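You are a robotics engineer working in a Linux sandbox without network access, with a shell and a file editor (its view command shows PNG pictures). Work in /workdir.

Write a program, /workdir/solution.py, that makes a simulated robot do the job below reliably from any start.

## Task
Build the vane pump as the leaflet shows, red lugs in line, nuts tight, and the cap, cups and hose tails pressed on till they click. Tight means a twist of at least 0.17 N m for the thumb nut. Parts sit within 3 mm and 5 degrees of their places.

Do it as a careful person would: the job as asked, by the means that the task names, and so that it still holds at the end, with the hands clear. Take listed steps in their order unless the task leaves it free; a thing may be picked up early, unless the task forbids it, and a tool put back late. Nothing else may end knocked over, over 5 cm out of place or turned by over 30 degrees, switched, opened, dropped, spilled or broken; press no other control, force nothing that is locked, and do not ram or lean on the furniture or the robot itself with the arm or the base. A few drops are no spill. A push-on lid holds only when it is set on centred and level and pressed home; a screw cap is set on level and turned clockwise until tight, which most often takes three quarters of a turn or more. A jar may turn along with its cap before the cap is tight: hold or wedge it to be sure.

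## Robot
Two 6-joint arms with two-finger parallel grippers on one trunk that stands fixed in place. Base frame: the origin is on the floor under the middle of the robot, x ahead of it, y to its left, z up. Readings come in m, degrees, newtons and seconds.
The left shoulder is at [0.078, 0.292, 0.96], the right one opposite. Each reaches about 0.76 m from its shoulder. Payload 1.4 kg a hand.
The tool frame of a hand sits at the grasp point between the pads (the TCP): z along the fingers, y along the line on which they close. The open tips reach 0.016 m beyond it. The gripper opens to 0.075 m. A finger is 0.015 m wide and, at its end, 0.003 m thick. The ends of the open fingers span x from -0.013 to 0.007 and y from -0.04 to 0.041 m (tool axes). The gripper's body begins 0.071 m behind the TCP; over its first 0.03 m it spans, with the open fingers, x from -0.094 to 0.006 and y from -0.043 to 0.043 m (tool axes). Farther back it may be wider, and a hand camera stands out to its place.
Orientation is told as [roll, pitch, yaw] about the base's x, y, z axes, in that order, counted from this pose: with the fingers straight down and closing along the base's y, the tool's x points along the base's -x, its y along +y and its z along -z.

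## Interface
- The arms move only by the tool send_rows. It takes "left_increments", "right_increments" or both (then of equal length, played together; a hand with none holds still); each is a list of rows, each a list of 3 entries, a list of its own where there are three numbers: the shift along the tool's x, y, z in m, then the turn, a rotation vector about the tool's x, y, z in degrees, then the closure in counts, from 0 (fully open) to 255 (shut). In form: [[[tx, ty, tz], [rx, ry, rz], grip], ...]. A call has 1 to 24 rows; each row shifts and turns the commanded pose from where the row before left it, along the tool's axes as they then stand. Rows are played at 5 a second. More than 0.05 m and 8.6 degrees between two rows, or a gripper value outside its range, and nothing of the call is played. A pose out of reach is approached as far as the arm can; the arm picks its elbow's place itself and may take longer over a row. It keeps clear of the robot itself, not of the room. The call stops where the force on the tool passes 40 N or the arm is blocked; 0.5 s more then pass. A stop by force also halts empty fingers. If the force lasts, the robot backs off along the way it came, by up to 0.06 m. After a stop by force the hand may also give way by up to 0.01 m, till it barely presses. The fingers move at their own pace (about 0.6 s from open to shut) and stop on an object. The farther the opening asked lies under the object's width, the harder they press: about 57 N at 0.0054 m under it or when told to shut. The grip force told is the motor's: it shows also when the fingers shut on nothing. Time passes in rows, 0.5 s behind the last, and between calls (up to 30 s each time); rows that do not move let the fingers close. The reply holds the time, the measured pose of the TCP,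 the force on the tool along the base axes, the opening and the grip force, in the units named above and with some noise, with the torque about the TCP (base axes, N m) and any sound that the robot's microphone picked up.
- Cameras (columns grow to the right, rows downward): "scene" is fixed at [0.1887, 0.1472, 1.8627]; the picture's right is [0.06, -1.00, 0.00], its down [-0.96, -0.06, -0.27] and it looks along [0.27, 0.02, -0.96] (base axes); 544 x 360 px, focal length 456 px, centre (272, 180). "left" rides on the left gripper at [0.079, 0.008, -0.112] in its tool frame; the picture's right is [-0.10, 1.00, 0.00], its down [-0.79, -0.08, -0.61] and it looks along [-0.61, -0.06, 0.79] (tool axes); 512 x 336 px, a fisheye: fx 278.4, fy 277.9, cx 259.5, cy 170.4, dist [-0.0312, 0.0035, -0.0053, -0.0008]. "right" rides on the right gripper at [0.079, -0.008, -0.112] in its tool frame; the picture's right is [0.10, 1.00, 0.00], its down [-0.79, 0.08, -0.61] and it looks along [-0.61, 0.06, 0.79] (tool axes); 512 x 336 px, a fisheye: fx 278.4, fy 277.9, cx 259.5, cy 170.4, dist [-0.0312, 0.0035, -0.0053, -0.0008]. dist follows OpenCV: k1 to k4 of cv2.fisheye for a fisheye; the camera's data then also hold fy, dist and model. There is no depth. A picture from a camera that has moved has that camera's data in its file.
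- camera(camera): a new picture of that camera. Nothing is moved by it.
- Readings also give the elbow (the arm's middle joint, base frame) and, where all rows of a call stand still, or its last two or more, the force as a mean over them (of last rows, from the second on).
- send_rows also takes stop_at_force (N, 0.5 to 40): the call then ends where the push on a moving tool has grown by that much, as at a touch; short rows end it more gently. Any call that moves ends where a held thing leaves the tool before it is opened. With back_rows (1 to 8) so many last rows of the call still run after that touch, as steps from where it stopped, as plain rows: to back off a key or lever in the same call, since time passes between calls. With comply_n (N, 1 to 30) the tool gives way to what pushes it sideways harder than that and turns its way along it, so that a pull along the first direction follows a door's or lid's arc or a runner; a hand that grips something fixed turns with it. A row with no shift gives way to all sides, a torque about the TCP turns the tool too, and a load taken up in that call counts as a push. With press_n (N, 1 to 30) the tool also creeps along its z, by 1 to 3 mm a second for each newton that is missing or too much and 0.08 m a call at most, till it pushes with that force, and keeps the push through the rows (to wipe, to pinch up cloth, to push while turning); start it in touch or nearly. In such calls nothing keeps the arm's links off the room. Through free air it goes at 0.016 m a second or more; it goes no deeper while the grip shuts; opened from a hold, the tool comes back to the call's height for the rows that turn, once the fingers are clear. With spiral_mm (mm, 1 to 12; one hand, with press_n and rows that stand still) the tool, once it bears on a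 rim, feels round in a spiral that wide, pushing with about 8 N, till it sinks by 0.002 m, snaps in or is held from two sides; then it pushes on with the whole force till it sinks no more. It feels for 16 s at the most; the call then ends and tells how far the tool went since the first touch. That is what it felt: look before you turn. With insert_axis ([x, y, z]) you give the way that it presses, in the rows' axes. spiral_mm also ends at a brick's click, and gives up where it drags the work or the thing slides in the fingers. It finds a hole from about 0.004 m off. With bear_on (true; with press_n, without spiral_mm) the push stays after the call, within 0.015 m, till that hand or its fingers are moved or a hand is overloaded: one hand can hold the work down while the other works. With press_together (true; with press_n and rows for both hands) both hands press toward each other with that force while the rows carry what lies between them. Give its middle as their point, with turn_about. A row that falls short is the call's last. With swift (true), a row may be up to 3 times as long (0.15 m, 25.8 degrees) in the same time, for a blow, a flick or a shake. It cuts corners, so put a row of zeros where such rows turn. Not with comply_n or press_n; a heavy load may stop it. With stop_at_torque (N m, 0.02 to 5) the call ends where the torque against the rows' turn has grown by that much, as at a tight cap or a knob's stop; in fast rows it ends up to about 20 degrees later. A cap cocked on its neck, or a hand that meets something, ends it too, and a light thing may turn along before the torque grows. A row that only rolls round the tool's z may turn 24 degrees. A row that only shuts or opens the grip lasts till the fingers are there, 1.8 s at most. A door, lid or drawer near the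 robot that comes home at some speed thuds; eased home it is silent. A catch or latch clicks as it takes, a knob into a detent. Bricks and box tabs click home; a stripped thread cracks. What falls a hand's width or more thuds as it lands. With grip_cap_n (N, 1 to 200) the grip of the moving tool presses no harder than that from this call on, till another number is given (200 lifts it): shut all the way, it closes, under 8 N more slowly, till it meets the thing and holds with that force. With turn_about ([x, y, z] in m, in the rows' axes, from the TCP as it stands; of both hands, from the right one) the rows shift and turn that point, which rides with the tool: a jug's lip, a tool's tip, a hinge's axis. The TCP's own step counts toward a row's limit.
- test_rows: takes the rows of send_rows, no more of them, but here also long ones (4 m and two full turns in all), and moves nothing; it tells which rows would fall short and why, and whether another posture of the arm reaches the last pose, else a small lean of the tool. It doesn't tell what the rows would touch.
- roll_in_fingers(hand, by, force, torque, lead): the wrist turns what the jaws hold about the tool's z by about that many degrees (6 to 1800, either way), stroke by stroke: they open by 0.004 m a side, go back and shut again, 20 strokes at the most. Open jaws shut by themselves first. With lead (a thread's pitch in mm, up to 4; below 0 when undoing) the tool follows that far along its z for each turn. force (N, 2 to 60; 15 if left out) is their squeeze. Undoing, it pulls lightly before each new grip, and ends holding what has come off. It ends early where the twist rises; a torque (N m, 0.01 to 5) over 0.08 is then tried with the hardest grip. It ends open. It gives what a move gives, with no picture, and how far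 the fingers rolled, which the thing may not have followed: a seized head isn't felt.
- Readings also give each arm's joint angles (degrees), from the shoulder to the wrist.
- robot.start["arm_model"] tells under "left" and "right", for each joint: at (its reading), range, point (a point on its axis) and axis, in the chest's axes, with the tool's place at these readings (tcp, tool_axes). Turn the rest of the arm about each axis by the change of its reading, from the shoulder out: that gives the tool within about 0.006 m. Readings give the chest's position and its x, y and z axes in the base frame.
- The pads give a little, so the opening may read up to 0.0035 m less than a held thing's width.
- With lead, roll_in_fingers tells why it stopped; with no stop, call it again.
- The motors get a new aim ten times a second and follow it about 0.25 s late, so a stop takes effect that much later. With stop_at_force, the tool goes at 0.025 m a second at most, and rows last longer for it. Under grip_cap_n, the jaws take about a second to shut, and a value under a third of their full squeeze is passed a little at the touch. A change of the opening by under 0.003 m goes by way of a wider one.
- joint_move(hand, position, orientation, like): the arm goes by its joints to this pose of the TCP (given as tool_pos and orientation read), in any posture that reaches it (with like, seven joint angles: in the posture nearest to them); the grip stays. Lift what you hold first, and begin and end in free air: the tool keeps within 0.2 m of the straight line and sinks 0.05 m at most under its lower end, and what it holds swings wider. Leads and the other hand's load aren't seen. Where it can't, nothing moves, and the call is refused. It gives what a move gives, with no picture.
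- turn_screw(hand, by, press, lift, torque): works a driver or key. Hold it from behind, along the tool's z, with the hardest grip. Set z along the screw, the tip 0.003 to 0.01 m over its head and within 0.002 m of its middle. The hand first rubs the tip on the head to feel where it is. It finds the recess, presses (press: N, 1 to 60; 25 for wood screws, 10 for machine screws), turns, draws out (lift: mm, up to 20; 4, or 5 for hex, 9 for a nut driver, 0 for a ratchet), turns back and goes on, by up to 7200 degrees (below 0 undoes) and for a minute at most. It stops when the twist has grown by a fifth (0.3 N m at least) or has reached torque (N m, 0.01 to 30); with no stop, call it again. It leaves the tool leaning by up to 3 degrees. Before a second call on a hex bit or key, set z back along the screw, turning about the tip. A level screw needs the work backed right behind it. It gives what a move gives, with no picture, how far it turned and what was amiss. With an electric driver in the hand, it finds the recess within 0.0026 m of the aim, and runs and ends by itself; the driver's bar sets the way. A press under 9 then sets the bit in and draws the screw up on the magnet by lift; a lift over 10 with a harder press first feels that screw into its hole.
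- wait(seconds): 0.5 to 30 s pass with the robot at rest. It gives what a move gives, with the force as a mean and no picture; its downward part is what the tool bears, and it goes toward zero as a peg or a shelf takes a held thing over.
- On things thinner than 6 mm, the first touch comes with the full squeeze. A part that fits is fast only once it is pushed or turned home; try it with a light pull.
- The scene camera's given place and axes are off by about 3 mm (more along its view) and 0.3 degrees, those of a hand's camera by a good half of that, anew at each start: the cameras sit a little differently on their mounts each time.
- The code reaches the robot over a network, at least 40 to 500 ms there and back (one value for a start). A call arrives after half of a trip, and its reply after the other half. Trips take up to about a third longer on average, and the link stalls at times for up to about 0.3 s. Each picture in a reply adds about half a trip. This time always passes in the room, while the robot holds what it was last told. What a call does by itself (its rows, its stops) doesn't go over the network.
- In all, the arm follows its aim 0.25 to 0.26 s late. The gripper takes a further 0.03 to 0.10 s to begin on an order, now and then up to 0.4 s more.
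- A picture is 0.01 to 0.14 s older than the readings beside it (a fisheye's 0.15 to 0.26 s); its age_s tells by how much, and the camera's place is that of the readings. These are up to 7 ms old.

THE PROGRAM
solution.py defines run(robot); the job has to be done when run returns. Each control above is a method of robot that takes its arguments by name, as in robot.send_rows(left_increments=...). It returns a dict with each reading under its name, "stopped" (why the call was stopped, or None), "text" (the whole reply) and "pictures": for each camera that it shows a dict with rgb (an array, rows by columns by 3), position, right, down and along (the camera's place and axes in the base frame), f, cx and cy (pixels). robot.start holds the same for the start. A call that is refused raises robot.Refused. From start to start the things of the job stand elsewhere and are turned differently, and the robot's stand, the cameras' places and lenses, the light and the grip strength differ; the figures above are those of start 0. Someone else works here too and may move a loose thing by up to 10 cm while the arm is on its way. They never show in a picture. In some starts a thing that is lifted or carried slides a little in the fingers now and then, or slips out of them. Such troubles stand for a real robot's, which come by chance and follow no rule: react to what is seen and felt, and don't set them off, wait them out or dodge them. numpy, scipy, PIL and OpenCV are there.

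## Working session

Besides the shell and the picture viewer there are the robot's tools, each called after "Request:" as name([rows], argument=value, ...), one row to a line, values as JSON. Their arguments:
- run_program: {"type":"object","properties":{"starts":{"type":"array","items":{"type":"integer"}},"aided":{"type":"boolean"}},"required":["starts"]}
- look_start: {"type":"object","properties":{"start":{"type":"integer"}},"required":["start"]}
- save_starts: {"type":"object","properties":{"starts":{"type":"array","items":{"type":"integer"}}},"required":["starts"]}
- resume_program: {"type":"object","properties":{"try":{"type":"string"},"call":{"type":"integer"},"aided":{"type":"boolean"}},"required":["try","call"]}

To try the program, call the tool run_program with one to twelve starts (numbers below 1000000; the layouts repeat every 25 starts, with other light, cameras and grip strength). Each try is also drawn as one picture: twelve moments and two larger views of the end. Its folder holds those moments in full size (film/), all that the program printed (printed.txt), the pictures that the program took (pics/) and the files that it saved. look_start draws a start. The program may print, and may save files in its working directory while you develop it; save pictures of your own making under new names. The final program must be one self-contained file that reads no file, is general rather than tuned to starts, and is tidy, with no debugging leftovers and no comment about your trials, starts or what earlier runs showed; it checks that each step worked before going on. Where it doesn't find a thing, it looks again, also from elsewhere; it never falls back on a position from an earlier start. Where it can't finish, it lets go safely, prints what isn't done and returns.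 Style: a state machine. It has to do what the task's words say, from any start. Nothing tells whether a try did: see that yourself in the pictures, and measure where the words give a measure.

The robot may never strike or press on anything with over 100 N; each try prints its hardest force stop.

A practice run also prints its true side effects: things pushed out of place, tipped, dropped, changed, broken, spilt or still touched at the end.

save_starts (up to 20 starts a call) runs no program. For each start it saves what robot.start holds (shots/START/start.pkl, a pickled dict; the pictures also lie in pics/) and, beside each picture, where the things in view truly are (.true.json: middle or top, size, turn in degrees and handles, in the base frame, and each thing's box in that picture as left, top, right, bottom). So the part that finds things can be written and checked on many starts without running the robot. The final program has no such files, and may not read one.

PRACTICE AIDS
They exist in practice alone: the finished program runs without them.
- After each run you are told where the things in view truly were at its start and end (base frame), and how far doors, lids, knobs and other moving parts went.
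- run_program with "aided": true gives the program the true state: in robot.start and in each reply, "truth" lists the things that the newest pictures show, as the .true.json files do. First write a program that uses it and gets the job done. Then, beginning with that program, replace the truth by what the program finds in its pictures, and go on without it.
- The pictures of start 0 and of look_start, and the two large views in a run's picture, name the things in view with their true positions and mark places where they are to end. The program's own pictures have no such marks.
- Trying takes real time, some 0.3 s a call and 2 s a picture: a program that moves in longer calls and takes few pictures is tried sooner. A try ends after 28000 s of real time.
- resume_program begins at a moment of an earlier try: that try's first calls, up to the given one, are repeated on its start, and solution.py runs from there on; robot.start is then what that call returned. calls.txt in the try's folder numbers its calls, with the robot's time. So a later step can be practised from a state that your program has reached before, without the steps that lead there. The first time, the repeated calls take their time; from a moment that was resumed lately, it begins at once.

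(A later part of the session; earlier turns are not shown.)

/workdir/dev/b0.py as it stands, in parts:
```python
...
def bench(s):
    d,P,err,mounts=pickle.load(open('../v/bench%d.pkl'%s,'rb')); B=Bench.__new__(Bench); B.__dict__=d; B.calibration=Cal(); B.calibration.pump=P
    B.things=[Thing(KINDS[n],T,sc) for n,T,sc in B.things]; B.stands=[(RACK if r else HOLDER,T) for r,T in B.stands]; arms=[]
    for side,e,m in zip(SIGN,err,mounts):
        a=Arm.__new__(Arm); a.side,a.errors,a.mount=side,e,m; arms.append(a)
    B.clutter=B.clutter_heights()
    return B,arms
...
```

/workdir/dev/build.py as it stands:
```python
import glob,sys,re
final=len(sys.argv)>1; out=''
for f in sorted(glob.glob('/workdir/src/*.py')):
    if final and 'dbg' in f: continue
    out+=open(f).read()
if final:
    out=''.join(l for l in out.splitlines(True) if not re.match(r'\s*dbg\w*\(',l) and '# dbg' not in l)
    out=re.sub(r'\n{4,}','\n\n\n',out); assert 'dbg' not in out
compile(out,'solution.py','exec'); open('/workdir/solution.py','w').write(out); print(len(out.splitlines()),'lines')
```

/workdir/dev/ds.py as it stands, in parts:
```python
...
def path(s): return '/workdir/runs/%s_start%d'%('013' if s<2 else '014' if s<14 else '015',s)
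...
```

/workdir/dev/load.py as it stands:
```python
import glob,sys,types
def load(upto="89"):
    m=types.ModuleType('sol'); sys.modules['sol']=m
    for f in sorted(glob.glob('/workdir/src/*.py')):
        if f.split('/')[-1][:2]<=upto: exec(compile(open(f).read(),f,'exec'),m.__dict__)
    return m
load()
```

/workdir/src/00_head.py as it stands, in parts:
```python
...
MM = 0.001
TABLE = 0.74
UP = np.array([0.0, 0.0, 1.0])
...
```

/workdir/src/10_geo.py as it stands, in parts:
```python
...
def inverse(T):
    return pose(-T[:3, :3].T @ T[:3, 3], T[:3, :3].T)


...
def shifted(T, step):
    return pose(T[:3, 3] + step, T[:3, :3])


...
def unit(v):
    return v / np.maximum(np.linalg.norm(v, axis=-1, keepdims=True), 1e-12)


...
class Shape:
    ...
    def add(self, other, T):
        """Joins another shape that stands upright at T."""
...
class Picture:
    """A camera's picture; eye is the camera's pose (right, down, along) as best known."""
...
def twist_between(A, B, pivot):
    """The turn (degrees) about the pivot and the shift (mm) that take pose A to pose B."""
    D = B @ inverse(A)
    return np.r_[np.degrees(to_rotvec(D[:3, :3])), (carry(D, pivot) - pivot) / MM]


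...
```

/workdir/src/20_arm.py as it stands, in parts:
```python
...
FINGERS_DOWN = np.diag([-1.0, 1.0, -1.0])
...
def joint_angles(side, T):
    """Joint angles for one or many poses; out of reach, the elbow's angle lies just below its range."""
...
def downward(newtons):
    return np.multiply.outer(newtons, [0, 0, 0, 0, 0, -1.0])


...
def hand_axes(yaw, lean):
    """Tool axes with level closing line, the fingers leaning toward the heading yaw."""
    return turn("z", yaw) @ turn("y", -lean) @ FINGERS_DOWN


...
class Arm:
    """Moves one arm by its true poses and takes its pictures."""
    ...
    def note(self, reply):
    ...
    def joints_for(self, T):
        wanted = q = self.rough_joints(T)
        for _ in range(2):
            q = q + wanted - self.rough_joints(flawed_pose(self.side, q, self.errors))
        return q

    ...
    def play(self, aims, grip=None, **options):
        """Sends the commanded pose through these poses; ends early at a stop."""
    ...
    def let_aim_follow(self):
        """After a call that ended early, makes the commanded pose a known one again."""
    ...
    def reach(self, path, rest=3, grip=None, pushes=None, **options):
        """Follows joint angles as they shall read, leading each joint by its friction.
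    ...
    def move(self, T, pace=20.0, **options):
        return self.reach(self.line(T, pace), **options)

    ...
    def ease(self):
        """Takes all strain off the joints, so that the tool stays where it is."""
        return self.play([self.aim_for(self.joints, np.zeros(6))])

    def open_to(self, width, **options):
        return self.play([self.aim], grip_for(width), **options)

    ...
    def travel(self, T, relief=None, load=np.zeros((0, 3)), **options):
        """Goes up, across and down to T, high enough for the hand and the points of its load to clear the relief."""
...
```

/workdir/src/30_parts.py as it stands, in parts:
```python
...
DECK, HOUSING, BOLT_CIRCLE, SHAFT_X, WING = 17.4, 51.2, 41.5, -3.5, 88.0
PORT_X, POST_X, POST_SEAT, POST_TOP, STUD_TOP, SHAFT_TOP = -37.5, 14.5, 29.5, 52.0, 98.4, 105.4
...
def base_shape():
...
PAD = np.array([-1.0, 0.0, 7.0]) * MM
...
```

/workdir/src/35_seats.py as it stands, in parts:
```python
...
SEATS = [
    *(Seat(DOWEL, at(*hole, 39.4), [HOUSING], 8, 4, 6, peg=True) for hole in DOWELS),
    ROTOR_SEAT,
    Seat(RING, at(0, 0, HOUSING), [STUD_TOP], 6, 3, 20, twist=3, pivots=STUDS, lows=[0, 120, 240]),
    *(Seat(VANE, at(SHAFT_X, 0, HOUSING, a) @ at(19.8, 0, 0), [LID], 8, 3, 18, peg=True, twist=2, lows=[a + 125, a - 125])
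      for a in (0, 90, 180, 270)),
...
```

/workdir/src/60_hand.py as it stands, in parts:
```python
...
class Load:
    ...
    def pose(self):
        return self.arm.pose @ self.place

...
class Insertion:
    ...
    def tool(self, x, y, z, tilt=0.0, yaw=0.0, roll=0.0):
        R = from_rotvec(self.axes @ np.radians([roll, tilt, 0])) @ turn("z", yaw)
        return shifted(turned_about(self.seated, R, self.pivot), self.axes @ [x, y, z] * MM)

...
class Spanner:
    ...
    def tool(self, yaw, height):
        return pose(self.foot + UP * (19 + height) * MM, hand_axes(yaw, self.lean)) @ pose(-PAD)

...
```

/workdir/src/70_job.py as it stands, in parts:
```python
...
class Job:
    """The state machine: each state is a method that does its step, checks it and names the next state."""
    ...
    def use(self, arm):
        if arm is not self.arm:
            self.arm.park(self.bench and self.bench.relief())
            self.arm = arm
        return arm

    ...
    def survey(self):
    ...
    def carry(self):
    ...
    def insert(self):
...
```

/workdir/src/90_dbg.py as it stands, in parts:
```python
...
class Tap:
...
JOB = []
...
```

```bash
cd /workdir && cat > dev/shots.py <<'E'
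import load; from sol import *
import pickle,glob,sys,re
np.set_printoptions(linewidth=220,suppress=True,precision=1)
def shot(f):
    d=pickle.load(open(f,'rb')); p=Picture.__new__(Picture); D=d['pic']; p.rgb=cv2.imdecode(D.pop('png'),1); fr=D.pop('free'); p.__dict__.update(D)
    p.free=np.unpackbits(fr)[:p.size[0]*p.size[1]].reshape(p.size)>0; d['p']=p; d['seat']=SEATS[min(d['fitted'],19)]; d['f']=f
    return d
def shots(pattern,tag=None):
    for f in sorted(glob.glob('/workdir/runs/'+pattern+'/s*.pkl')):
        d=shot(f)
        if tag is None or d['tag']==tag: yield d
def true_pump(d):
    P=d['pump']; return pose([round(P[0,3]/.05)*.05+.0003,round((P[1,3]+.005)/.05)*.05-.005,TABLE+.0007])
def pump_shape(n):
    sh=base_shape()
    for s in SEATS[:n]: sh.add(s.kind.shape,s.place)
    return sh
E
cat > dev/a1.py <<'E'
from shots import *
import collections
E=collections.defaultdict(list)
for d in shots(sys.argv[1],'over'):
    k=d['seat'].kind; L,P=d['poses']; est=carry(inverse(P)@L,k.middle); TP=true_pump(d)
    c=[t for t in d['truth'] if t['name']==k.name]
    if not c: continue
    t=min(c,key=lambda t:math.dist(t['centre'],carry(TP,est))); e=(est-carry(inverse(TP),t['centre']))/MM
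    f=unit(np.cross(d['p'].tool[:3,1],UP)); e=np.r_[e@f,e@np.cross(UP,f),e[2]]
    if np.linalg.norm(e)<15: E[k.name].append(np.r_[e,t['tilt']])
for k,v in E.items():
    v=np.array(v); print(k,len(v),'mean',v.mean(0),'sd',v.std(0),'|',' '.join(str(x[:3]) for x in v[:9]))
E
cd dev && python a1.py '041*'
```

```text
dowel pin 8 mean [-0.8 -0.1  0.7  1.4] sd [1.3 0.3 0.8 0.5] | [ 0.3 -0.4  0.5] [ 0.3 -0.1  0.3] [-1.2  0.1  1.5] [-2.5 -0.3  1.7] [ 1.2 -0.4 -0.4] [-0.8  0.6 -0.4] [-0.9 -0.3  1.2] [-2.9  0.3  1.2]
slotted rotor 4 mean [-0.5 -0.4 -0.3  0.8] sd [0.4 0.7 0.3 0.4] | [-0.5  0.7 -0.4] [-0.5 -0.7 -0.2] [-0.9 -0.4 -0.6] [ 0.1 -1.1  0.1]
cylinder ring 4 mean [2.1 1.2 0.3 0.5] sd [1.6 1.  0.2 0.5] | [ 3.2 -0.1  0.5] [-0.7  2.8  0.1] [3.  1.1 0.6] [2.9 0.9 0.1]
carbon vane 16 mean [-0.1 -0.2  0.5  0.6] sd [1.  0.6 0.8 0.6] | [0.1 0.7 0.3] [-1.7  1.  -0.5] [ 0.1 -0.3  0. ] [0.8 0.1 0.3] [-0.7 -0.8  1.5] [-0.2 -0.   1.5] [-0.8 -0.2  0.5] [0.1 0.  1. ] [-2.1 -1.   1.4]
end plate 4 mean [ 1.   2.9 -0.9  0.2] sd [1.7 1.3 0.4 0.4] | [ 0.2  4.  -1.4] [-0.4  4.  -1.1] [ 3.9  0.8 -0.5] [ 0.4  2.7 -0.8]
thumb nut 18 mean [ 2.1  0.  -2.7  1.6] sd [0.7 0.6 1.5 1.6] | [ 2.4  1.1 -2.6] [ 2.2  0.  -2.1] [ 0.4  0.5 -6.3] [ 1.1  0.8 -6.8] [ 3.   0.5 -1.1] [ 1.7 -0.3 -1.8] [ 3.1 -0.  -2.1] [ 2.8  0.1 -2.1] [ 2.2  0.8 -2.5]
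ball bearing 3 mean [ 0.4 -0.  -0.7  2. ] sd [0.8 0.5 0.7 0.8] | [ 0.4  0.6 -1.3] [ 1.4 -0.2 -1.1] [-0.5 -0.5  0.4]
bearing cap 2 mean [ 0.9  0.9 -2.   3. ] sd [0.  0.4 0.3 0. ] | [ 0.9  1.3 -2.4] [ 0.9  0.5 -1.7]
felt filter 17 mean [ 1.6 -0.1 -1.5  1.2] sd [0.5 0.5 0.2 0.6] | [ 0.9  0.8 -1.1] [ 1.7 -0.6 -1.4] [ 1.3 -0.  -1.1] [ 0.9 -0.4 -1.4] [ 0.9 -0.7 -1.4] [ 1.2 -0.5 -1.3] [ 2.   0.4 -1.3] [ 1.7  0.5 -1.7] [ 1.6  0.5 -1.4]
filter cup 2 mean [ 2.3 -0.2 -2.9  2. ] sd [0.2 0.4 0.5 0. ] | [ 2.   0.2 -2.4] [ 2.5 -0.6 -3.4]
blue hose tail 5 mean [ 1.7  0.2 -0.8  0.6] sd [0.8 0.3 0.9 0.8] | [ 2.2 -0.2 -1.9] [ 2.3  0.3 -1.3] [ 1.7  0.8 -1.3] [ 2.1  0.  -0.2] [0.2 0.1 0.5]
red hose tail 2 mean [ 2.5 -0.3 -0.9  7.5] sd [0.2 0.8 0.4 6.5] | [ 2.7 -1.1 -1.3] [ 2.3  0.5 -0.5]
```

```bash
cd /workdir
python dev/build.py && cp solution.py dev/full.py && cat > solution.py <<'E'
import sys; sys.path.insert(0,'/workdir/dev')
from full import *
def run(robot):
    out=sys.stdout; sys.stdout=open('log.txt','w',buffering=1)
    r=Tap(robot); a=Arm(r,'right'); a.grip=0
    foot=np.array([0.49,-0.055,0.90])
    def tool(yaw,lean=20): return pose(foot,hand_axes(yaw,lean))@pose(-PAD)
    def Q(y0,y1): return [a.joints_for(tool(y)) for y in np.linspace(y0,y1,math.ceil(abs(y1-y0)/8)+1)]
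    def say(t): print(t,twist_between(a.aim,a.reading,a.aim[:3,3]),joint_angles('right',a.aim)-a.joints,a.reply['time'])
    a.travel(tool(-40),rest=1); say('start'); print(list(a.reply.keys()))
    for k in range(8):
        a.reach(Q(-40,100),1); say('A back'); a.reach(Q(100,-40),1); 
    say('A end'); a.let_aim_follow(); say('synced')
    for k in range(5):
        a.reach(Q(-40,100),1); say('B back'); a.open_to(0,grip_cap_n=32); a.reach(Q(100,-40),1); a.ease(); a.open_to(30)
    say('B end'); a.let_aim_follow()
    X=tool(-40); Y=shifted(X,[-.1,-.1,0])
    for k in range(6):
        a.move(Y,30,rest=1); say('C'); a.move(X,30,rest=1)
    for k in range(10):
        a.play([a.aim]); say('D')
    for k in range(6):
        a.play([shifted(a.aim,UP*.004),a.aim]); say('E')
    sys.stdout=out
E
```

```text
2168 lines
```

Request:
run_program(starts=[3])

```text
start 3: the program ran to its end; ended at 184 s after 72 calls; force stops 0; side effects: none; picture: runs/042_start3/film.png
truly, at the start (base frame, m): slotted rotor middle [0.571, -0.071, 0.755], turned -118.0 degrees; cylinder ring middle [0.461, 0.159, 0.755], turned -113.0 degrees; end plate middle [0.485, 0.337, 0.75], turned -75.0 degrees; carbon vane middle [0.319, 0.227, 0.763], turned -18.0 degrees; carbon vane middle [0.309, 0.196, 0.763], turned -18.0 degrees; carbon vane middle [0.299, 0.166, 0.763], turned -18.0 degrees; carbon vane middle [0.289, 0.136, 0.763], turned -18.0 degrees; dowel pin middle [0.431, -0.425, 0.754], turned -153.0 degrees; dowel pin middle [0.362, -0.064, 0.754], turned 48.0 degrees; ball bearing middle [0.292, 0.025, 0.744], turned 28.0 degrees; felt filter middle [0.325, -0.076, 0.753], turned -150.0 degrees; felt filter middle [0.567, -0.254, 0.753], turned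 122.0 degrees; thumb nut middle [0.341, -0.156, 0.752], turned 29.0 degrees; thumb nut middle [0.378, -0.393, 0.769], turned 154.0 degrees; thumb nut middle [0.45, -0.216, 0.752], turned -42.0 degrees; blue hose tail middle [0.529, -0.354, 0.761], turned -152.0 degrees
truly, at the end (base frame, m): slotted rotor middle [0.571, -0.071, 0.755], turned -118.0 degrees; cylinder ring middle [0.461, 0.159, 0.755], turned -113.0 degrees; end plate middle [0.485, 0.337, 0.75], turned -75.0 degrees; carbon vane middle [0.319, 0.227, 0.763], turned -18.0 degrees; carbon vane middle [0.309, 0.196, 0.763], turned -18.0 degrees; carbon vane middle [0.299, 0.166, 0.763], turned -18.0 degrees; carbon vane middle [0.289, 0.136, 0.763], turned -18.0 degrees; dowel pin middle [0.431, -0.425, 0.754], turned -153.0 degrees; dowel pin middle [0.362, -0.064, 0.754], turned 48.0 degrees; ball bearing middle [0.292, 0.025, 0.744], turned 28.0 degrees; felt filter middle [0.325, -0.076, 0.753], turned -150.0 degrees; felt filter middle [0.567, -0.254, 0.753], turned 122.0 degrees; thumb nut middle [0.341, -0.156, 0.752], turned 29.0 degrees; thumb nut middle [0.378, -0.393, 0.769], turned 154.0 degrees; thumb nut middle [0.45, -0.216, 0.752], turned -42.0 degrees; blue hose tail middle [0.529, -0.354, 0.761], turned -152.0 degrees
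```

```bash
cd /workdir && cut -c1-700 runs/042_start3/log.txt
```

```text
start [ 0.1  0.4  0.1 -0.  -0.8  0.1] [ 0.2 -0.4  0.7 -0.6  0.4  0.3] 2.8
['stopped', 'text', 'time', 'left_tool_pos', 'left_orientation', 'left_wrist_force', 'left_wrist_torque', 'left_gripper_width', 'left_grasp_force', 'left_joint angles', 'left_elbow', 'right_tool_pos', 'right_orientation', 'right_wrist_force', 'right_wrist_torque', 'right_gripper_width', 'right_grasp_force', 'right_joint angles', 'right_elbow', "right joints allow a turn about the tool's z of", 'chest position', 'chest axes', 'pictures']
A back [-0.1 -0.5 -0.2  0.9 -0.1  4.4] [-0.1  0.3  0.4 -0.2 -0.3 -0.2] 7.5
A back [-0.1 -0.3 -0.3  0.1  0.4  3.7] [-0.1  0.1  0.6 -0.4 -0.3 -0.4] 16.8
A back [ 0.1 -0.6 -0.4  0.7  0.7  3.3] [-0.1  0.6 -0.4  0.6 -0.3 -0.5] 26.1
A back [ 0.2 -0.6 -0.5  0.9 -0.4  4.4] [ 0.   0.8 -0.4  0.5 -0.2 -0.5] 35.6
A back [-0.  -0.1 -0.2 -0.2 -0.1  4.6] [-0.  -0.   1.1 -1.  -0.1 -0.2] 44.9
A back [-0.1 -0.3 -0.2  0.5  0.1  4.3] [-0.1 -0.1  1.1 -0.8 -0.2 -0.2] 54.2
A back [-0.  -0.2 -0.2  0.2  0.5  4.1] [-0.1 -0.1  1.1 -0.8 -0.1 -0.3] 63.6
A back [ 0.1 -0.2 -0.2  1.1  0.5  4.7] [-0.  -0.3  1.6 -1.  -0.  -0.2] 72.9
A end [ 0.2  0.3  0.   1.1 -0.2 -0.1] [ 0.2 -0.6  1.1 -0.6  0.3  0.2] 77.6
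   !! ['time: 77.6', "right joints allow a turn about the tool's z of: [40.0, -20.0]"]
synced [ 0.   0.   0.   0.1 -0.4 -0.2] [ 0.   0.1 -0.2  0.1  0.   0. ] 78.5
B back [-0.1 -0.5 -0.   0.   0.2  4.4] [-0.1  0.4  0.2 -0.2 -0.3 -0.1] 83.2
B back [ 0.1 -0.4 -0.2 -0.2  0.4  3.6] [-0.1  0.7 -0.4  0.3 -0.1 -0.2] 97.9
B back [-0.3 -0.3 -0.4 -0.1  0.   4.1] [-0.2  0.2  0.6 -0.5 -0.5 -0.5] 110.8
B back [-0.2 -0.4 -0.1  0.2  0.4  4.1] [-0.2  0.1  0.7 -0.5 -0.4 -0.2] 123.7
B back [ 0.1 -0.6 -0.2 -0.6  0.6  4.9] [-0.2  1.  -0.7  0.5 -0.3 -0.4] 136.6
B end [-0.   0.1 -0.1  0.3 -1.1  1.6] [ 0.1 -0.2  0.7 -0.6  0.   0.1] 145.2
   !! ['time: 145.2', "right joints allow a turn about the tool's z of: [40.0, -20.0]"]
C [-0.2  0.2 -0.2  1.1 -0.1 -2.7] [ 0.  -0.6  0.1  0.2 -0.1 -0.2] 147.8
C [-0.3  0.1 -0.4  1.6  1.  -1.6] [-0.2 -0.8  0.7 -0.3 -0.3 -0.5] 151.8
C [-0.2  0.  -0.4  1.1  0.2 -3.5] [-0.  -0.5 -0.1  0.4 -0.2 -0.4] 155.5
C [-0.2  0.2 -0.2  0.6  1.1 -1.9] [-0.2 -0.6  0.3 -0.1 -0.2 -0.4] 159.3
C [-0.3  0.4 -0.1  1.4 -0.4 -2.2] [ 0.1 -0.7  0.5 -0.2 -0.1  0. ] 163.0
C [-0.4  0.4 -0.4  0.1  0.2 -2.4] [-0.1 -0.7  0.4 -0.4 -0.2 -0.5] 167.0
D [ 0.4  0.1  0.1 -0.7 -0.3  5.6] [ 0.1  0.3  0.7 -0.8  0.4  0.2] 169.7
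D [ 0.4  0.1  0.1 -0.7 -0.3  5.6] [ 0.1  0.3  0.7 -0.8  0.4  0.2] 170.5
D [ 0.4  0.1  0.1 -0.6 -0.3  5.6] [ 0.1  0.3  0.8 -0.9  0.4  0.2] 171.4
D [ 0.5  0.   0.2 -0.6 -0.2  5.6] [ 0.1  0.4  0.5 -0.6  0.5  0.3] 172.3
D [ 0.5  0.   0.2 -0.6 -0.2  5.6] [ 0.1  0.4  0.5 -0.6  0.5  0.3] 173.1
D [ 0.5  0.   0.2 -0.6 -0.2  5.5] [ 0.1  0.4  0.5 -0.6  0.5  0.3] 174.0
D [ 0.5  0.   0.2 -0.6 -0.2  5.5] [ 0.1  0.4  0.5 -0.6  0.5  0.3] 174.8
D [ 0.5  0.   0.2 -0.5 -0.1  5.5] [ 0.1  0.4  0.6 -0.6  0.5  0.3] 175.7
D [ 0.5  0.   0.2 -0.5 -0.1  5.5] [ 0.1  0.4  0.6 -0.6  0.5  0.3] 176.6
D [ 0.5  0.   0.2 -0.5 -0.1  5.5] [ 0.1  0.4  0.6 -0.6  0.5  0.3] 177.4
E [ 0.5 -0.1  0.1  0.   0.6  6.3] [ 0.1  0.2  1.1 -0.9  0.4  0.1] 178.4
E [ 0.4  0.1  0.1 -0.3  0.1  4.9] [ 0.1  0.1  1.  -0.8  0.4  0.2] 179.5
E [ 0.4 -0.   0.2  0.   0.2  4.6] [ 0.1  0.2  0.6 -0.5  0.4  0.2] 180.6
E [0.5 0.  0.2 0.1 0.4 4.7] [ 0.1  0.1  1.  -0.7  0.5  0.3] 181.6
E [ 0.3  0.2  0.1 -0.4  0.3  4.7] [ 0.1 -0.1  1.3 -1.1  0.4  0.1] 182.7
E [ 0.3  0.2  0.1 -0.2  0.4  3.6] [ 0.1 -0.1  1.1 -0.8  0.4  0.2] 183.7
```

```bash
cd /workdir && cat > solution.py <<'E'
import sys; sys.path.insert(0,'/workdir/dev')
from full import *
import full
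def run(robot):
    out=sys.stdout; sys.stdout=open('log.txt','w',buffering=1)
    r=Tap(robot); J=Job(r); JOB.append(J)
    full.Bench=lambda C,p: type('B',(),dict(things=[],pump=C.pump,relief=lambda s:None))()
    J.survey(); a=J.use(J.arms[1]); P=J.bench.pump
    def tool(dy=0,dz=0,yaw=35): return pose(carry(P,np.array([POST_X,-WING,48+dz])*MM),hand_axes(yaw,20))@pose(-PAD+[0,dy*MM,0])
    def say(t): print(t,twist_between(a.aim,a.reading,a.aim[:3,3]),a.force,a.width)
    def sync(): a.note(r.joint_move(hand='right',position=a.aim[:3,3].tolist(),orientation=Rotation.from_matrix(a.aim[:3,:3]@FINGERS_DOWN).as_euler('xyz',degrees=True).tolist(),like=a.reply['right_joint angles']))
    a.travel(tool(0,30),rest=1,opening=24)
    for name in ('free','grip','grip+ease','grip nocap','grip+yaw'):
        sync()
        for k in range(4):
            a.move(tool(4,0),10,rest=1); say(name+' down')
            if name!='free':
                a.open_to(0,grip_cap_n=200 if 'nocap' in name else 32)
                if k==0: say('   closed')
                if 'yaw' in name: a.reach([a.joints_for(tool(0,0,y)) for y in (27,19,11,3)],1,pushes=downward(1.))
                if 'ease' in name or 'yaw' in name: a.ease()
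                a.open_to(24)
                if k==0: say('   opened')
            a.move(tool(0,30),10,rest=1)
    sys.stdout=out
E
```

```text
(no output)
```

Request:
run_program(starts=[3])

```text
start 3: the program ran to its end; ended at 202 s after 133 calls; force stops 0; side effects: none; picture: runs/043_start3/film.png
truly, at the start (base frame, m): slotted rotor middle [0.571, -0.071, 0.755], turned -118.0 degrees; cylinder ring middle [0.461, 0.159, 0.755], turned -113.0 degrees; end plate middle [0.485, 0.337, 0.75], turned -75.0 degrees; carbon vane middle [0.319, 0.227, 0.763], turned -18.0 degrees; carbon vane middle [0.309, 0.196, 0.763], turned -18.0 degrees; carbon vane middle [0.299, 0.166, 0.763], turned -18.0 degrees; carbon vane middle [0.289, 0.136, 0.763], turned -18.0 degrees; dowel pin middle [0.431, -0.425, 0.754], turned -153.0 degrees; dowel pin middle [0.362, -0.064, 0.754], turned 48.0 degrees; ball bearing middle [0.292, 0.025, 0.744], turned 28.0 degrees; felt filter middle [0.325, -0.076, 0.753], turned -150.0 degrees; felt filter middle [0.567, -0.254, 0.753], turned 122.0 degrees; thumb nut middle [0.341, -0.156, 0.752], turned 29.0 degrees; thumb nut middle [0.378, -0.393, 0.769], turned 154.0 degrees; thumb nut middle [0.45, -0.216, 0.752], turned -42.0 degrees; blue hose tail middle [0.529, -0.354, 0.761], turned -152.0 degrees
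truly, at the end (base frame, m): slotted rotor middle [0.571, -0.071, 0.755], turned -118.0 degrees; cylinder ring middle [0.461, 0.159, 0.755], turned -113.0 degrees; end plate middle [0.485, 0.337, 0.75], turned -75.0 degrees; carbon vane middle [0.319, 0.227, 0.763], turned -18.0 degrees; carbon vane middle [0.309, 0.196, 0.763], turned -18.0 degrees; carbon vane middle [0.299, 0.166, 0.763], turned -18.0 degrees; carbon vane middle [0.289, 0.136, 0.763], turned -18.0 degrees; dowel pin middle [0.431, -0.425, 0.754], turned -153.0 degrees; dowel pin middle [0.362, -0.064, 0.754], turned 48.0 degrees; ball bearing middle [0.292, 0.025, 0.744], turned 28.0 degrees; felt filter middle [0.325, -0.076, 0.753], turned -150.0 degrees; felt filter middle [0.567, -0.254, 0.753], turned 122.0 degrees; thumb nut middle [0.341, -0.156, 0.752], turned 29.0 degrees; thumb nut middle [0.378, -0.393, 0.769], turned 154.0 degrees; thumb nut middle [0.45, -0.216, 0.752], turned -42.0 degrees; blue hose tail middle [0.529, -0.354, 0.761], turned -152.0 degrees
```

```bash
cd /workdir; cut -c1-200 runs/043_start3/log.txt
```

```text
pump [451.1 -54.2   0. ] 0 things
free down [ 0.2 -0.7 -0.1  2.7 -1.   6. ] [ 0.9 -0.6  0.9] 24.2
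free down [ 0.4 -0.5  0.2  2.7 -0.9  5.4] [ 0.  -0.7  0.8] 24.2
free down [ 0.3 -0.8  0.   2.9 -0.2  6.4] [-0.1 -0.7  0.7] 24.2
free down [ 0.2 -0.6  0.3  2.8 -0.1  6. ] [-0.2 -0.7  0.7] 24.2
grip down [-0.1 -0.6 -0.   1.9 -1.   5.3] [-0.4 -0.5  1.3] 24.2
   closed [-0.2 -0.9 -0.2  3.7 -2.6  5.1] [-0.3 -0.9  1. ] 7.8
   opened [-0.1 -0.9 -0.2  3.3 -2.5  4.5] [-0.9 -0.8  0.5] 23.8
grip down [ 0.6 -0.5  0.2  2.1 -0.2  5.4] [ 0.5 -0.5  0.9] 23.8
grip down [ 0.1 -0.8  0.1  2.2 -1.8  5.8] [-0.9 -0.6  0.5] 23.8
grip down [-0.  -0.5 -0.1  2.5 -0.7  5.2] [ 0.2 -0.9  1.4] 23.8
grip+ease down [ 0.1 -0.8  0.1  3.6 -0.9  5.9] [0.2 0.3 1.2] 23.8
   closed [-0.2 -0.9 -0.   3.8 -2.7  4.4] [-0.5 -1.3  0.7] 7.4
   opened [-0.1  0.1 -0.  -0.6 -0.9 -0.5] [-1.  -0.7 -0.3] 24.6
grip+ease down [-0.1 -0.3  0.1  2.4 -1.   5.5] [-0.7 -0.8  0.8] 24.6
grip+ease down [ 0.1 -0.7 -0.1  2.  -1.1  5.3] [ 0.8 -0.4  0.8] 24.6
grip+ease down [ 0.1 -0.9  0.3  3.2 -0.9  6.6] [-0.6 -0.1  1.4] 23.8
grip nocap down [ 0.1 -0.6  0.1  3.1 -0.5  5.3] [-0.1 -0.8  0.9] 23.8
   closed [-0.4 -1.  -0.1  4.6 -2.3  5.2] [ 1.4 -1.1  1.3] 7.4
   opened [-0.4 -0.8 -0.1  3.5 -2.6  4.5] [-1.2 -1.1  1. ] 24.6
grip nocap down [-0.1 -0.6 -0.1  3.  -1.1  5.7] [0.4 0.6 0.7] 24.6
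grip nocap down [ 0.  -0.6 -0.2  3.  -2.1  5.9] [ 0.  -0.4  0.6] 24.6
grip nocap down [-0.  -0.4  0.1  3.  -1.4  5.5] [-0.5 -0.6  0.5] 24.6
grip+yaw down [ 0.4 -0.4  0.3  3.  -0.4  5.9] [0.7 0.3 0.8] 24.6
   closed [-0.  -0.8 -0.1  3.7 -1.7  4.7] [ 0.9 -0.4  1.4] 7.8
   opened [-0.1  0.1  0.1 -0.9 -0.5 -0.3] [-1.  -0.5 -0.2] 23.8
grip+yaw down [ 0.5 -0.7  0.3  2.4 -0.6  6.2] [ 1.  -0.6  0.8] 23.8
grip+yaw down [-0.1 -0.7  0.2  3.2 -1.4  4.9] [ 0.1 -0.1  2. ] 23.8
grip+yaw down [-0.1 -0.3 -0.3  2.7 -0.3  5.2] [ 0.5 -0.5  1.3] 23.8
```

```bash
cd /workdir && for s in 13 21; do grep -E "stroke|spanner" runs/041_start$s/log.txt | sed -e 's/  */ /g' -e 's/ w 2.*turned//' | awk '/spanner/{print; n=0; next} {n++; if (n%3==1 || n>14) print}' | cut -c1-130; done
```

```text
 spanner 1.1 lean 15 45..-95
 stroke 45..-95 [ 1.2 -0.6 -2.2] [ 0.9 -0.3 -2.2] [ 0. -1.2 -2.8] lag 0.0 tq 0.07 (0.06) [-4.5 0.4 0.6] 0
 stroke 45..-95 [-0.3 -1. -1.2] [ 0. -0.9 -1.2] [ 0. -0.4 -2.1] lag 0.2 tq 0.04 (0.03) [-4.6 1.4 1.1] 420
 stroke 45..-95 [-0.9 -1. -2.3] [-0.6 -1.5 -2.1] [ 0.1 -0.1 -2.5] lag 0.4 tq 0.05 (0.05) [-0.8 1. 0.5] 840
 stroke 45..-95 [-2.8 0.3 -1.9] [-1.1 -1.7 -1.7] [-0.6 -0.2 -2.4] lag 0.5 tq 0.01 (0.01) [-1.6 0.2 0.1] 1260
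 stroke 45..-95 [-3.2 -1. -2.6] [-1.5 -2.2 -2.5] [-0.6 -0.1 -2.7] lag 0.6 tq 0.05 (0.05) [ 0.5 -0.3 2.3] 1680
 stroke 45..-95 [-4.3 -0.4 -2.8] [-1.6 -2.2 -2.9] [-1. -0.2 -3.4] lag 0.2 tq 0.07 (0.07) [-0.1 -0.7 0.9] 1960
 stroke 45..-95 [-3.7 -1.1 -3.1] [-2. -2.9 -3. ] [-1. -0.6 -3.9] lag 1.2 tq 0.23 (0.22) [-4.4 1.4 0.6] 2100
 stroke -10..-40 [-4. -1.6 -2.3] [-3.9 -1.1 -2.5] [-4.1 1.7 -2.9] lag 2.6 tq 0.38 (0.37) [-4.1 1.2 1.2] 2240
 spanner 1.1 lean 10 45..-95
 stroke 45..-95 [-0.1 -3.8 -0.6] [-2.2 -2.1 -0.7] [-0.6 1.7 -1.1] lag 0.5 tq 0.02 (0.02) [-0.2 2.3 1. ] 0
 stroke 45..-95 [-3.8 -3.7 -1.2] [-3.9 -3.6 -1.2] [-0.6 3.6 -1.5] lag 0.7 tq 0.06 (0.06) [0.2 2.1 1.3] 420
 stroke 45..-95 [-5.5 -5.3 -1.7] [-5.8 -5. -1.7] [-1. 5.6 -2.1] lag 0.8 tq 0.08 (0.07) [-1.5 3.3 0.2] 840
 stroke 45..-95 [-8.9 -5.6 -1. ] [-7.1 -6.5 -1.3] [-1. 6.6 -1.2] lag 1.0 tq 0.05 (0.06) [1.2 4.4 1.2] 1260
 stroke 45..-95 [-10.6 -6.2 -1.6] [-8.6 -7.8 -1.4] [-0.9 8.6 -1.6] lag 1.5 tq 0.03 (0.07) [3.3 3.9 2.4] 1680
 stroke 45..-95 [-12.1 -6.5 -1.4] [-9.9 -9.3 -1.3] [-0.9 10.6 -1.7] lag 1.1 tq 0.07 (0.08) [0.6 4.9 1.7] 1960
 stroke 45..-95 [-12. -7.8 -1.3] [-10.2 -9.3 -1.1] [-1.5 10.1 -1.4] lag 2.8 tq 0.24 (0.27) [ 1.7 4.7 -0.4] 2100
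 stroke -10..-40 [-7.2 -4.6 -0.3] [-8.2 -1.3 -0.6] [-8.1 1.8 -0.6] lag 3.2 tq 0.34 (0.37) [0.5 2.8 3.5] 2240
 spanner 1.2 lean 25 115..-25
 stroke 115..-25 [0.6 1. 1.7] [-0.4 0.7 0.3] [-0.2 1.5 0.6] lag 0.2 tq -0.02 (0.01) [4.3 4.7 4.3] 0
 stroke 115..-25 [0.9 0.6 0.2] [-0.4 0.2 0.5] [ 0.1 0.9 -0.4] lag 0.1 tq 0.08 (0.05) [-5.3 -6. -0.4] 420
 stroke 115..-25 [0. 1.4 0.5] [-0.7 1.3 0.7] [-0. 1.5 -0. ] lag 0.2 tq 0.07 (0.03) [-5.3 -5.4 0.5] 840
 stroke 115..-25 [ 0.6 2.7 -1.1] [-0.9 2. -1.3] [ 0.5 1.4 -2. ] lag 0.0 tq 0.06 (0.04) [-2.3 -4.3 0. ] 1260
 stroke 115..-25 [ 0.2 3.3 -1.1] [-1.5 2.5 -1.2] [ 1.1 1.2 -1.6] lag -0.4 tq 0.00 (0.00) [ 0.1 -1.2 2.8] 1680
 stroke 115..-25 [ 0.3 1.4 -3.4] [-1. 1.3 -3.3] [-0.7 2.2 -4.2] lag -0.3 tq 0.03 (0.00) [-2.8 -4.2 0.5] 1960
 stroke 115..-25 [ 1. 1.2 -3.9] [-0.7 0.9 -3.8] [ 0.2 1.6 -4.4] lag 0.7 tq 0.20 (0.17) [-3.4 -5.8 -0.9] 2100
 stroke 60..30 [ 1. 6.6 -1.4] [ 2.7 5.1 -2.4] [ 3.9 5.7 -2.2] lag 2.2 tq 0.37 (0.37) [-1.6 -3.8 0.8] 2240
 spanner 1.8 lean 30 90..-10
 stroke 90..-10 [1.8 0.7 6.4] [1.7 0.6 6.1] [0.6 1.2 4.9] lag 0.3 tq 0.06 (0.04) [-4.8 -3.9 1.1] 0
 stroke 90..-10 [ 1.3 0. -1.9] [ 2.4 -0.3 -4.4] [-0.9 1.7 -5.5] lag 0.5 tq 0.14 (0.09) [-6.7 -6.5 1.4] 300
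 stroke 90..-10 [1.5 1.1 4.9] [2.7 0.4 0.4] [ 0.7 1. -0.5] lag 0.2 tq 0.00 (-0.01) [-2.2 -2.5 1.9] 600
 stroke 90..-10 [1.9 1.9 8.5] [1.9 1.5 5. ] [0.8 1.7 3.9] lag 0.3 tq 0.11 (0.07) [-6. -7.3 -0.1] 900
 stroke 90..-10 [1.2 2.3 3.4] [2.2 1.8 2.9] [1.5 1.2 2.2] lag 0.7 tq 0.00 (-0.01) [-2.1 -2.9 0.8] 1200
 stroke 90..-10 [2.6 1.9 9.4] [2.1 0.8 5.9] [0.9 1.1 5.3] lag 0.3 tq 0.03 (0.01) [-2.9 -3.6 1.8] 1400
 stroke 90..-10 [1.6 1.1 6.2] [ 2.4 0.1 -2.8] [-0.1 1.7 -3.7] lag 0.0 tq 0.06 (0.05) [-2.1 -2.2 0.9] 1500
 stroke 90..-10 [ 0.7 -0.1 1.2] [1.8 0.2 1.8] [0.2 1.5 1.3] lag 0.4 tq 0.02 (0.01) [-1.1 -0.9 1.4] 1600
 stroke 90..-10 [1.4 0.7 4. ] [ 2. -0.1 2.3] [0.6 0.7 1.6] lag 0.8 tq 0.04 (0.03) [-2.5 -2.5 -0.1] 1700
 stroke 90..-10 [ 1.3 -0.2 -1.3] [ 2.3 -0.7 -5.3] [-0.4 1.6 -6.1] lag 0.3 tq 0.07 (0.07) [ 0.1 -0.5 0.2] 1800
 stroke 90..-10 [1.5 1.7 0.4] [ 2.6 1.5 -0.2] [ 1.3 1.5 -1.2] lag 0.3 tq 0.05 (0.04) [-2.3 -2.3 -0.1] 1900
 stroke 90..-10 [1.8 0.8 2.4] [ 2.4 -0.5 0.1] [-0.2 1.2 -0.8] lag 0.4 tq 0.02 (0.03) [0.8 1.7 2.2] 2000
 stroke 90..-10 [4.1 2.5 7.5] [2.3 1.7 4.5] [-1.4 1.2 3.6] lag 1.6 tq 0.28 (0.24) [-5.3 -4.4 0.4] 2100
 stroke 55..25 [1.7 0.9 1.7] [2.1 0.6 1.5] [2.5 2.6 1.2] lag 2.6 tq 0.46 (0.45) [-3.3 -4.2 -0.1] 2200
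 spanner 1.4 lean 30 110..-20
 stroke 110..-20 [0.7 1.2 0.2] [ 1.3 1. -0. ] [ 1.3 0.3 -0.8] lag -0.3 tq -0.01 (-0.02) [-1.9 -2.3 0. ] 0
 stroke 110..-20 [0.7 0.9 4.9] [1.3 1.3 4.8] [1.6 0.2 4.1] lag 0.2 tq 0.07 (0.06) [-2.5 -3.9 1.7] 390
 stroke 110..-20 [-1.1 0.5 4.3] [0.8 1.5 3.1] [1.6 0. 2.3] lag 0.2 tq 0.08 (0.07) [-1.4 -2. -0.4] 780
 stroke 110..-20 [-2.1 -1.4 3.6] [ 1. -0.1 1.5] [0.3 0.3 1.2] lag -0.2 tq -0.02 (0.00) [3.7 3.8 3. ] 1170
 stroke 110..-20 [-3.7 1.4 4.1] [-0.2 1.5 3.8] [1.1 0.1 3. ] lag 0.2 tq 0.04 (0.03) [-0.3 -1.7 -0.8] 1560
 stroke 110..-20 [-2.4 -1.2 4.1] [0.7 0.2 3.8] [-0.2 0.5 2.8] lag 0.1 tq 0.05 (0.04) [-1.1 -2.9 -0.2] 1820
 stroke 110..-20 [-2.2 -1.9 4.8] [ 1.3 -0.8 4.9] [-0.7 0.5 3.7] lag 0.5 tq 0.07 (0.05) [-1.2 -3.3 -0.1] 1950
 stroke 110..-20 [-2.2 -2. 4.5] [ 0.5 -0.4 4.4] [-4.5 1.6 3.7] lag 1.1 tq 0.25 (0.22) [-2.2 -2.8 0.2] 2080
 stroke 60..30 [-5.6 -4.2 0.2] [-3.6 -5. 0. ] [-7. -3.5 -0.2] lag 1.8 tq 0.35 (0.33) [-1.3 -2.8 -0.1] 2210
 spanner 1.1 lean 15 110..-30
 stroke 110..-30 [-2.7 0.1 0. ] [-0.2 2.4 0.4] [ 2.7 -1.3 -0.4] lag 0.0 tq 0.04 (0.04) [-2.4 -3. 0.7] 0
 stroke 110..-30 [-2.4 0.1 -1. ] [ 0.1 1.3 -0.6] [ 2. -1. -1.1] lag 0.2 tq 0.05 (0.05) [-2.8 -2.9 0.3] 420
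 stroke 110..-30 [-2.8 -0.3 -1.8] [ 0.7 0.8 -1. ] [ 1.9 -0.8 -1.4] lag -0.3 tq 0.07 (0.07) [3.5 1.1 3. ] 840
 stroke 110..-30 [-2.9 -1.2 -1.6] [ 0.1 1. -0.7] [ 0.9 -0.4 -1.4] lag 0.2 tq 0.05 (0.05) [-1.1 -1.4 -0.7] 1260
 stroke 110..-30 [-2.7 -1.8 -1.2] [ 0.8 -0.2 -0.7] [ 0.6 -0.3 -1.5] lag 0.5 tq 0.03 (0.03) [-0.3 -1.7 1.3] 1680
 stroke 110..-30 [-2.3 -1.2 -1.1] [ 0.8 0.2 -1.1] [ 0.7 -0.5 -1.6] lag 0.2 tq 0.07 (0.06) [-1. -2.8 0.6] 1960
 stroke 110..-30 [-2.1 -1.5 -0.9] [ 0.3 0.4 -1. ] [ 0.4 -0.5 -0.6] lag 1.6 tq 0.24 (0.24) [ 0.6 -1.3 1.7] 2100
 stroke 55..25 [-4.5 -3.2 -3.9] [-2.2 -4.5 -4.1] [-3. -1.9 -4.3] lag 2.0 tq 0.35 (0.34) [ 0.1 -2.5 1.2] 2240
```

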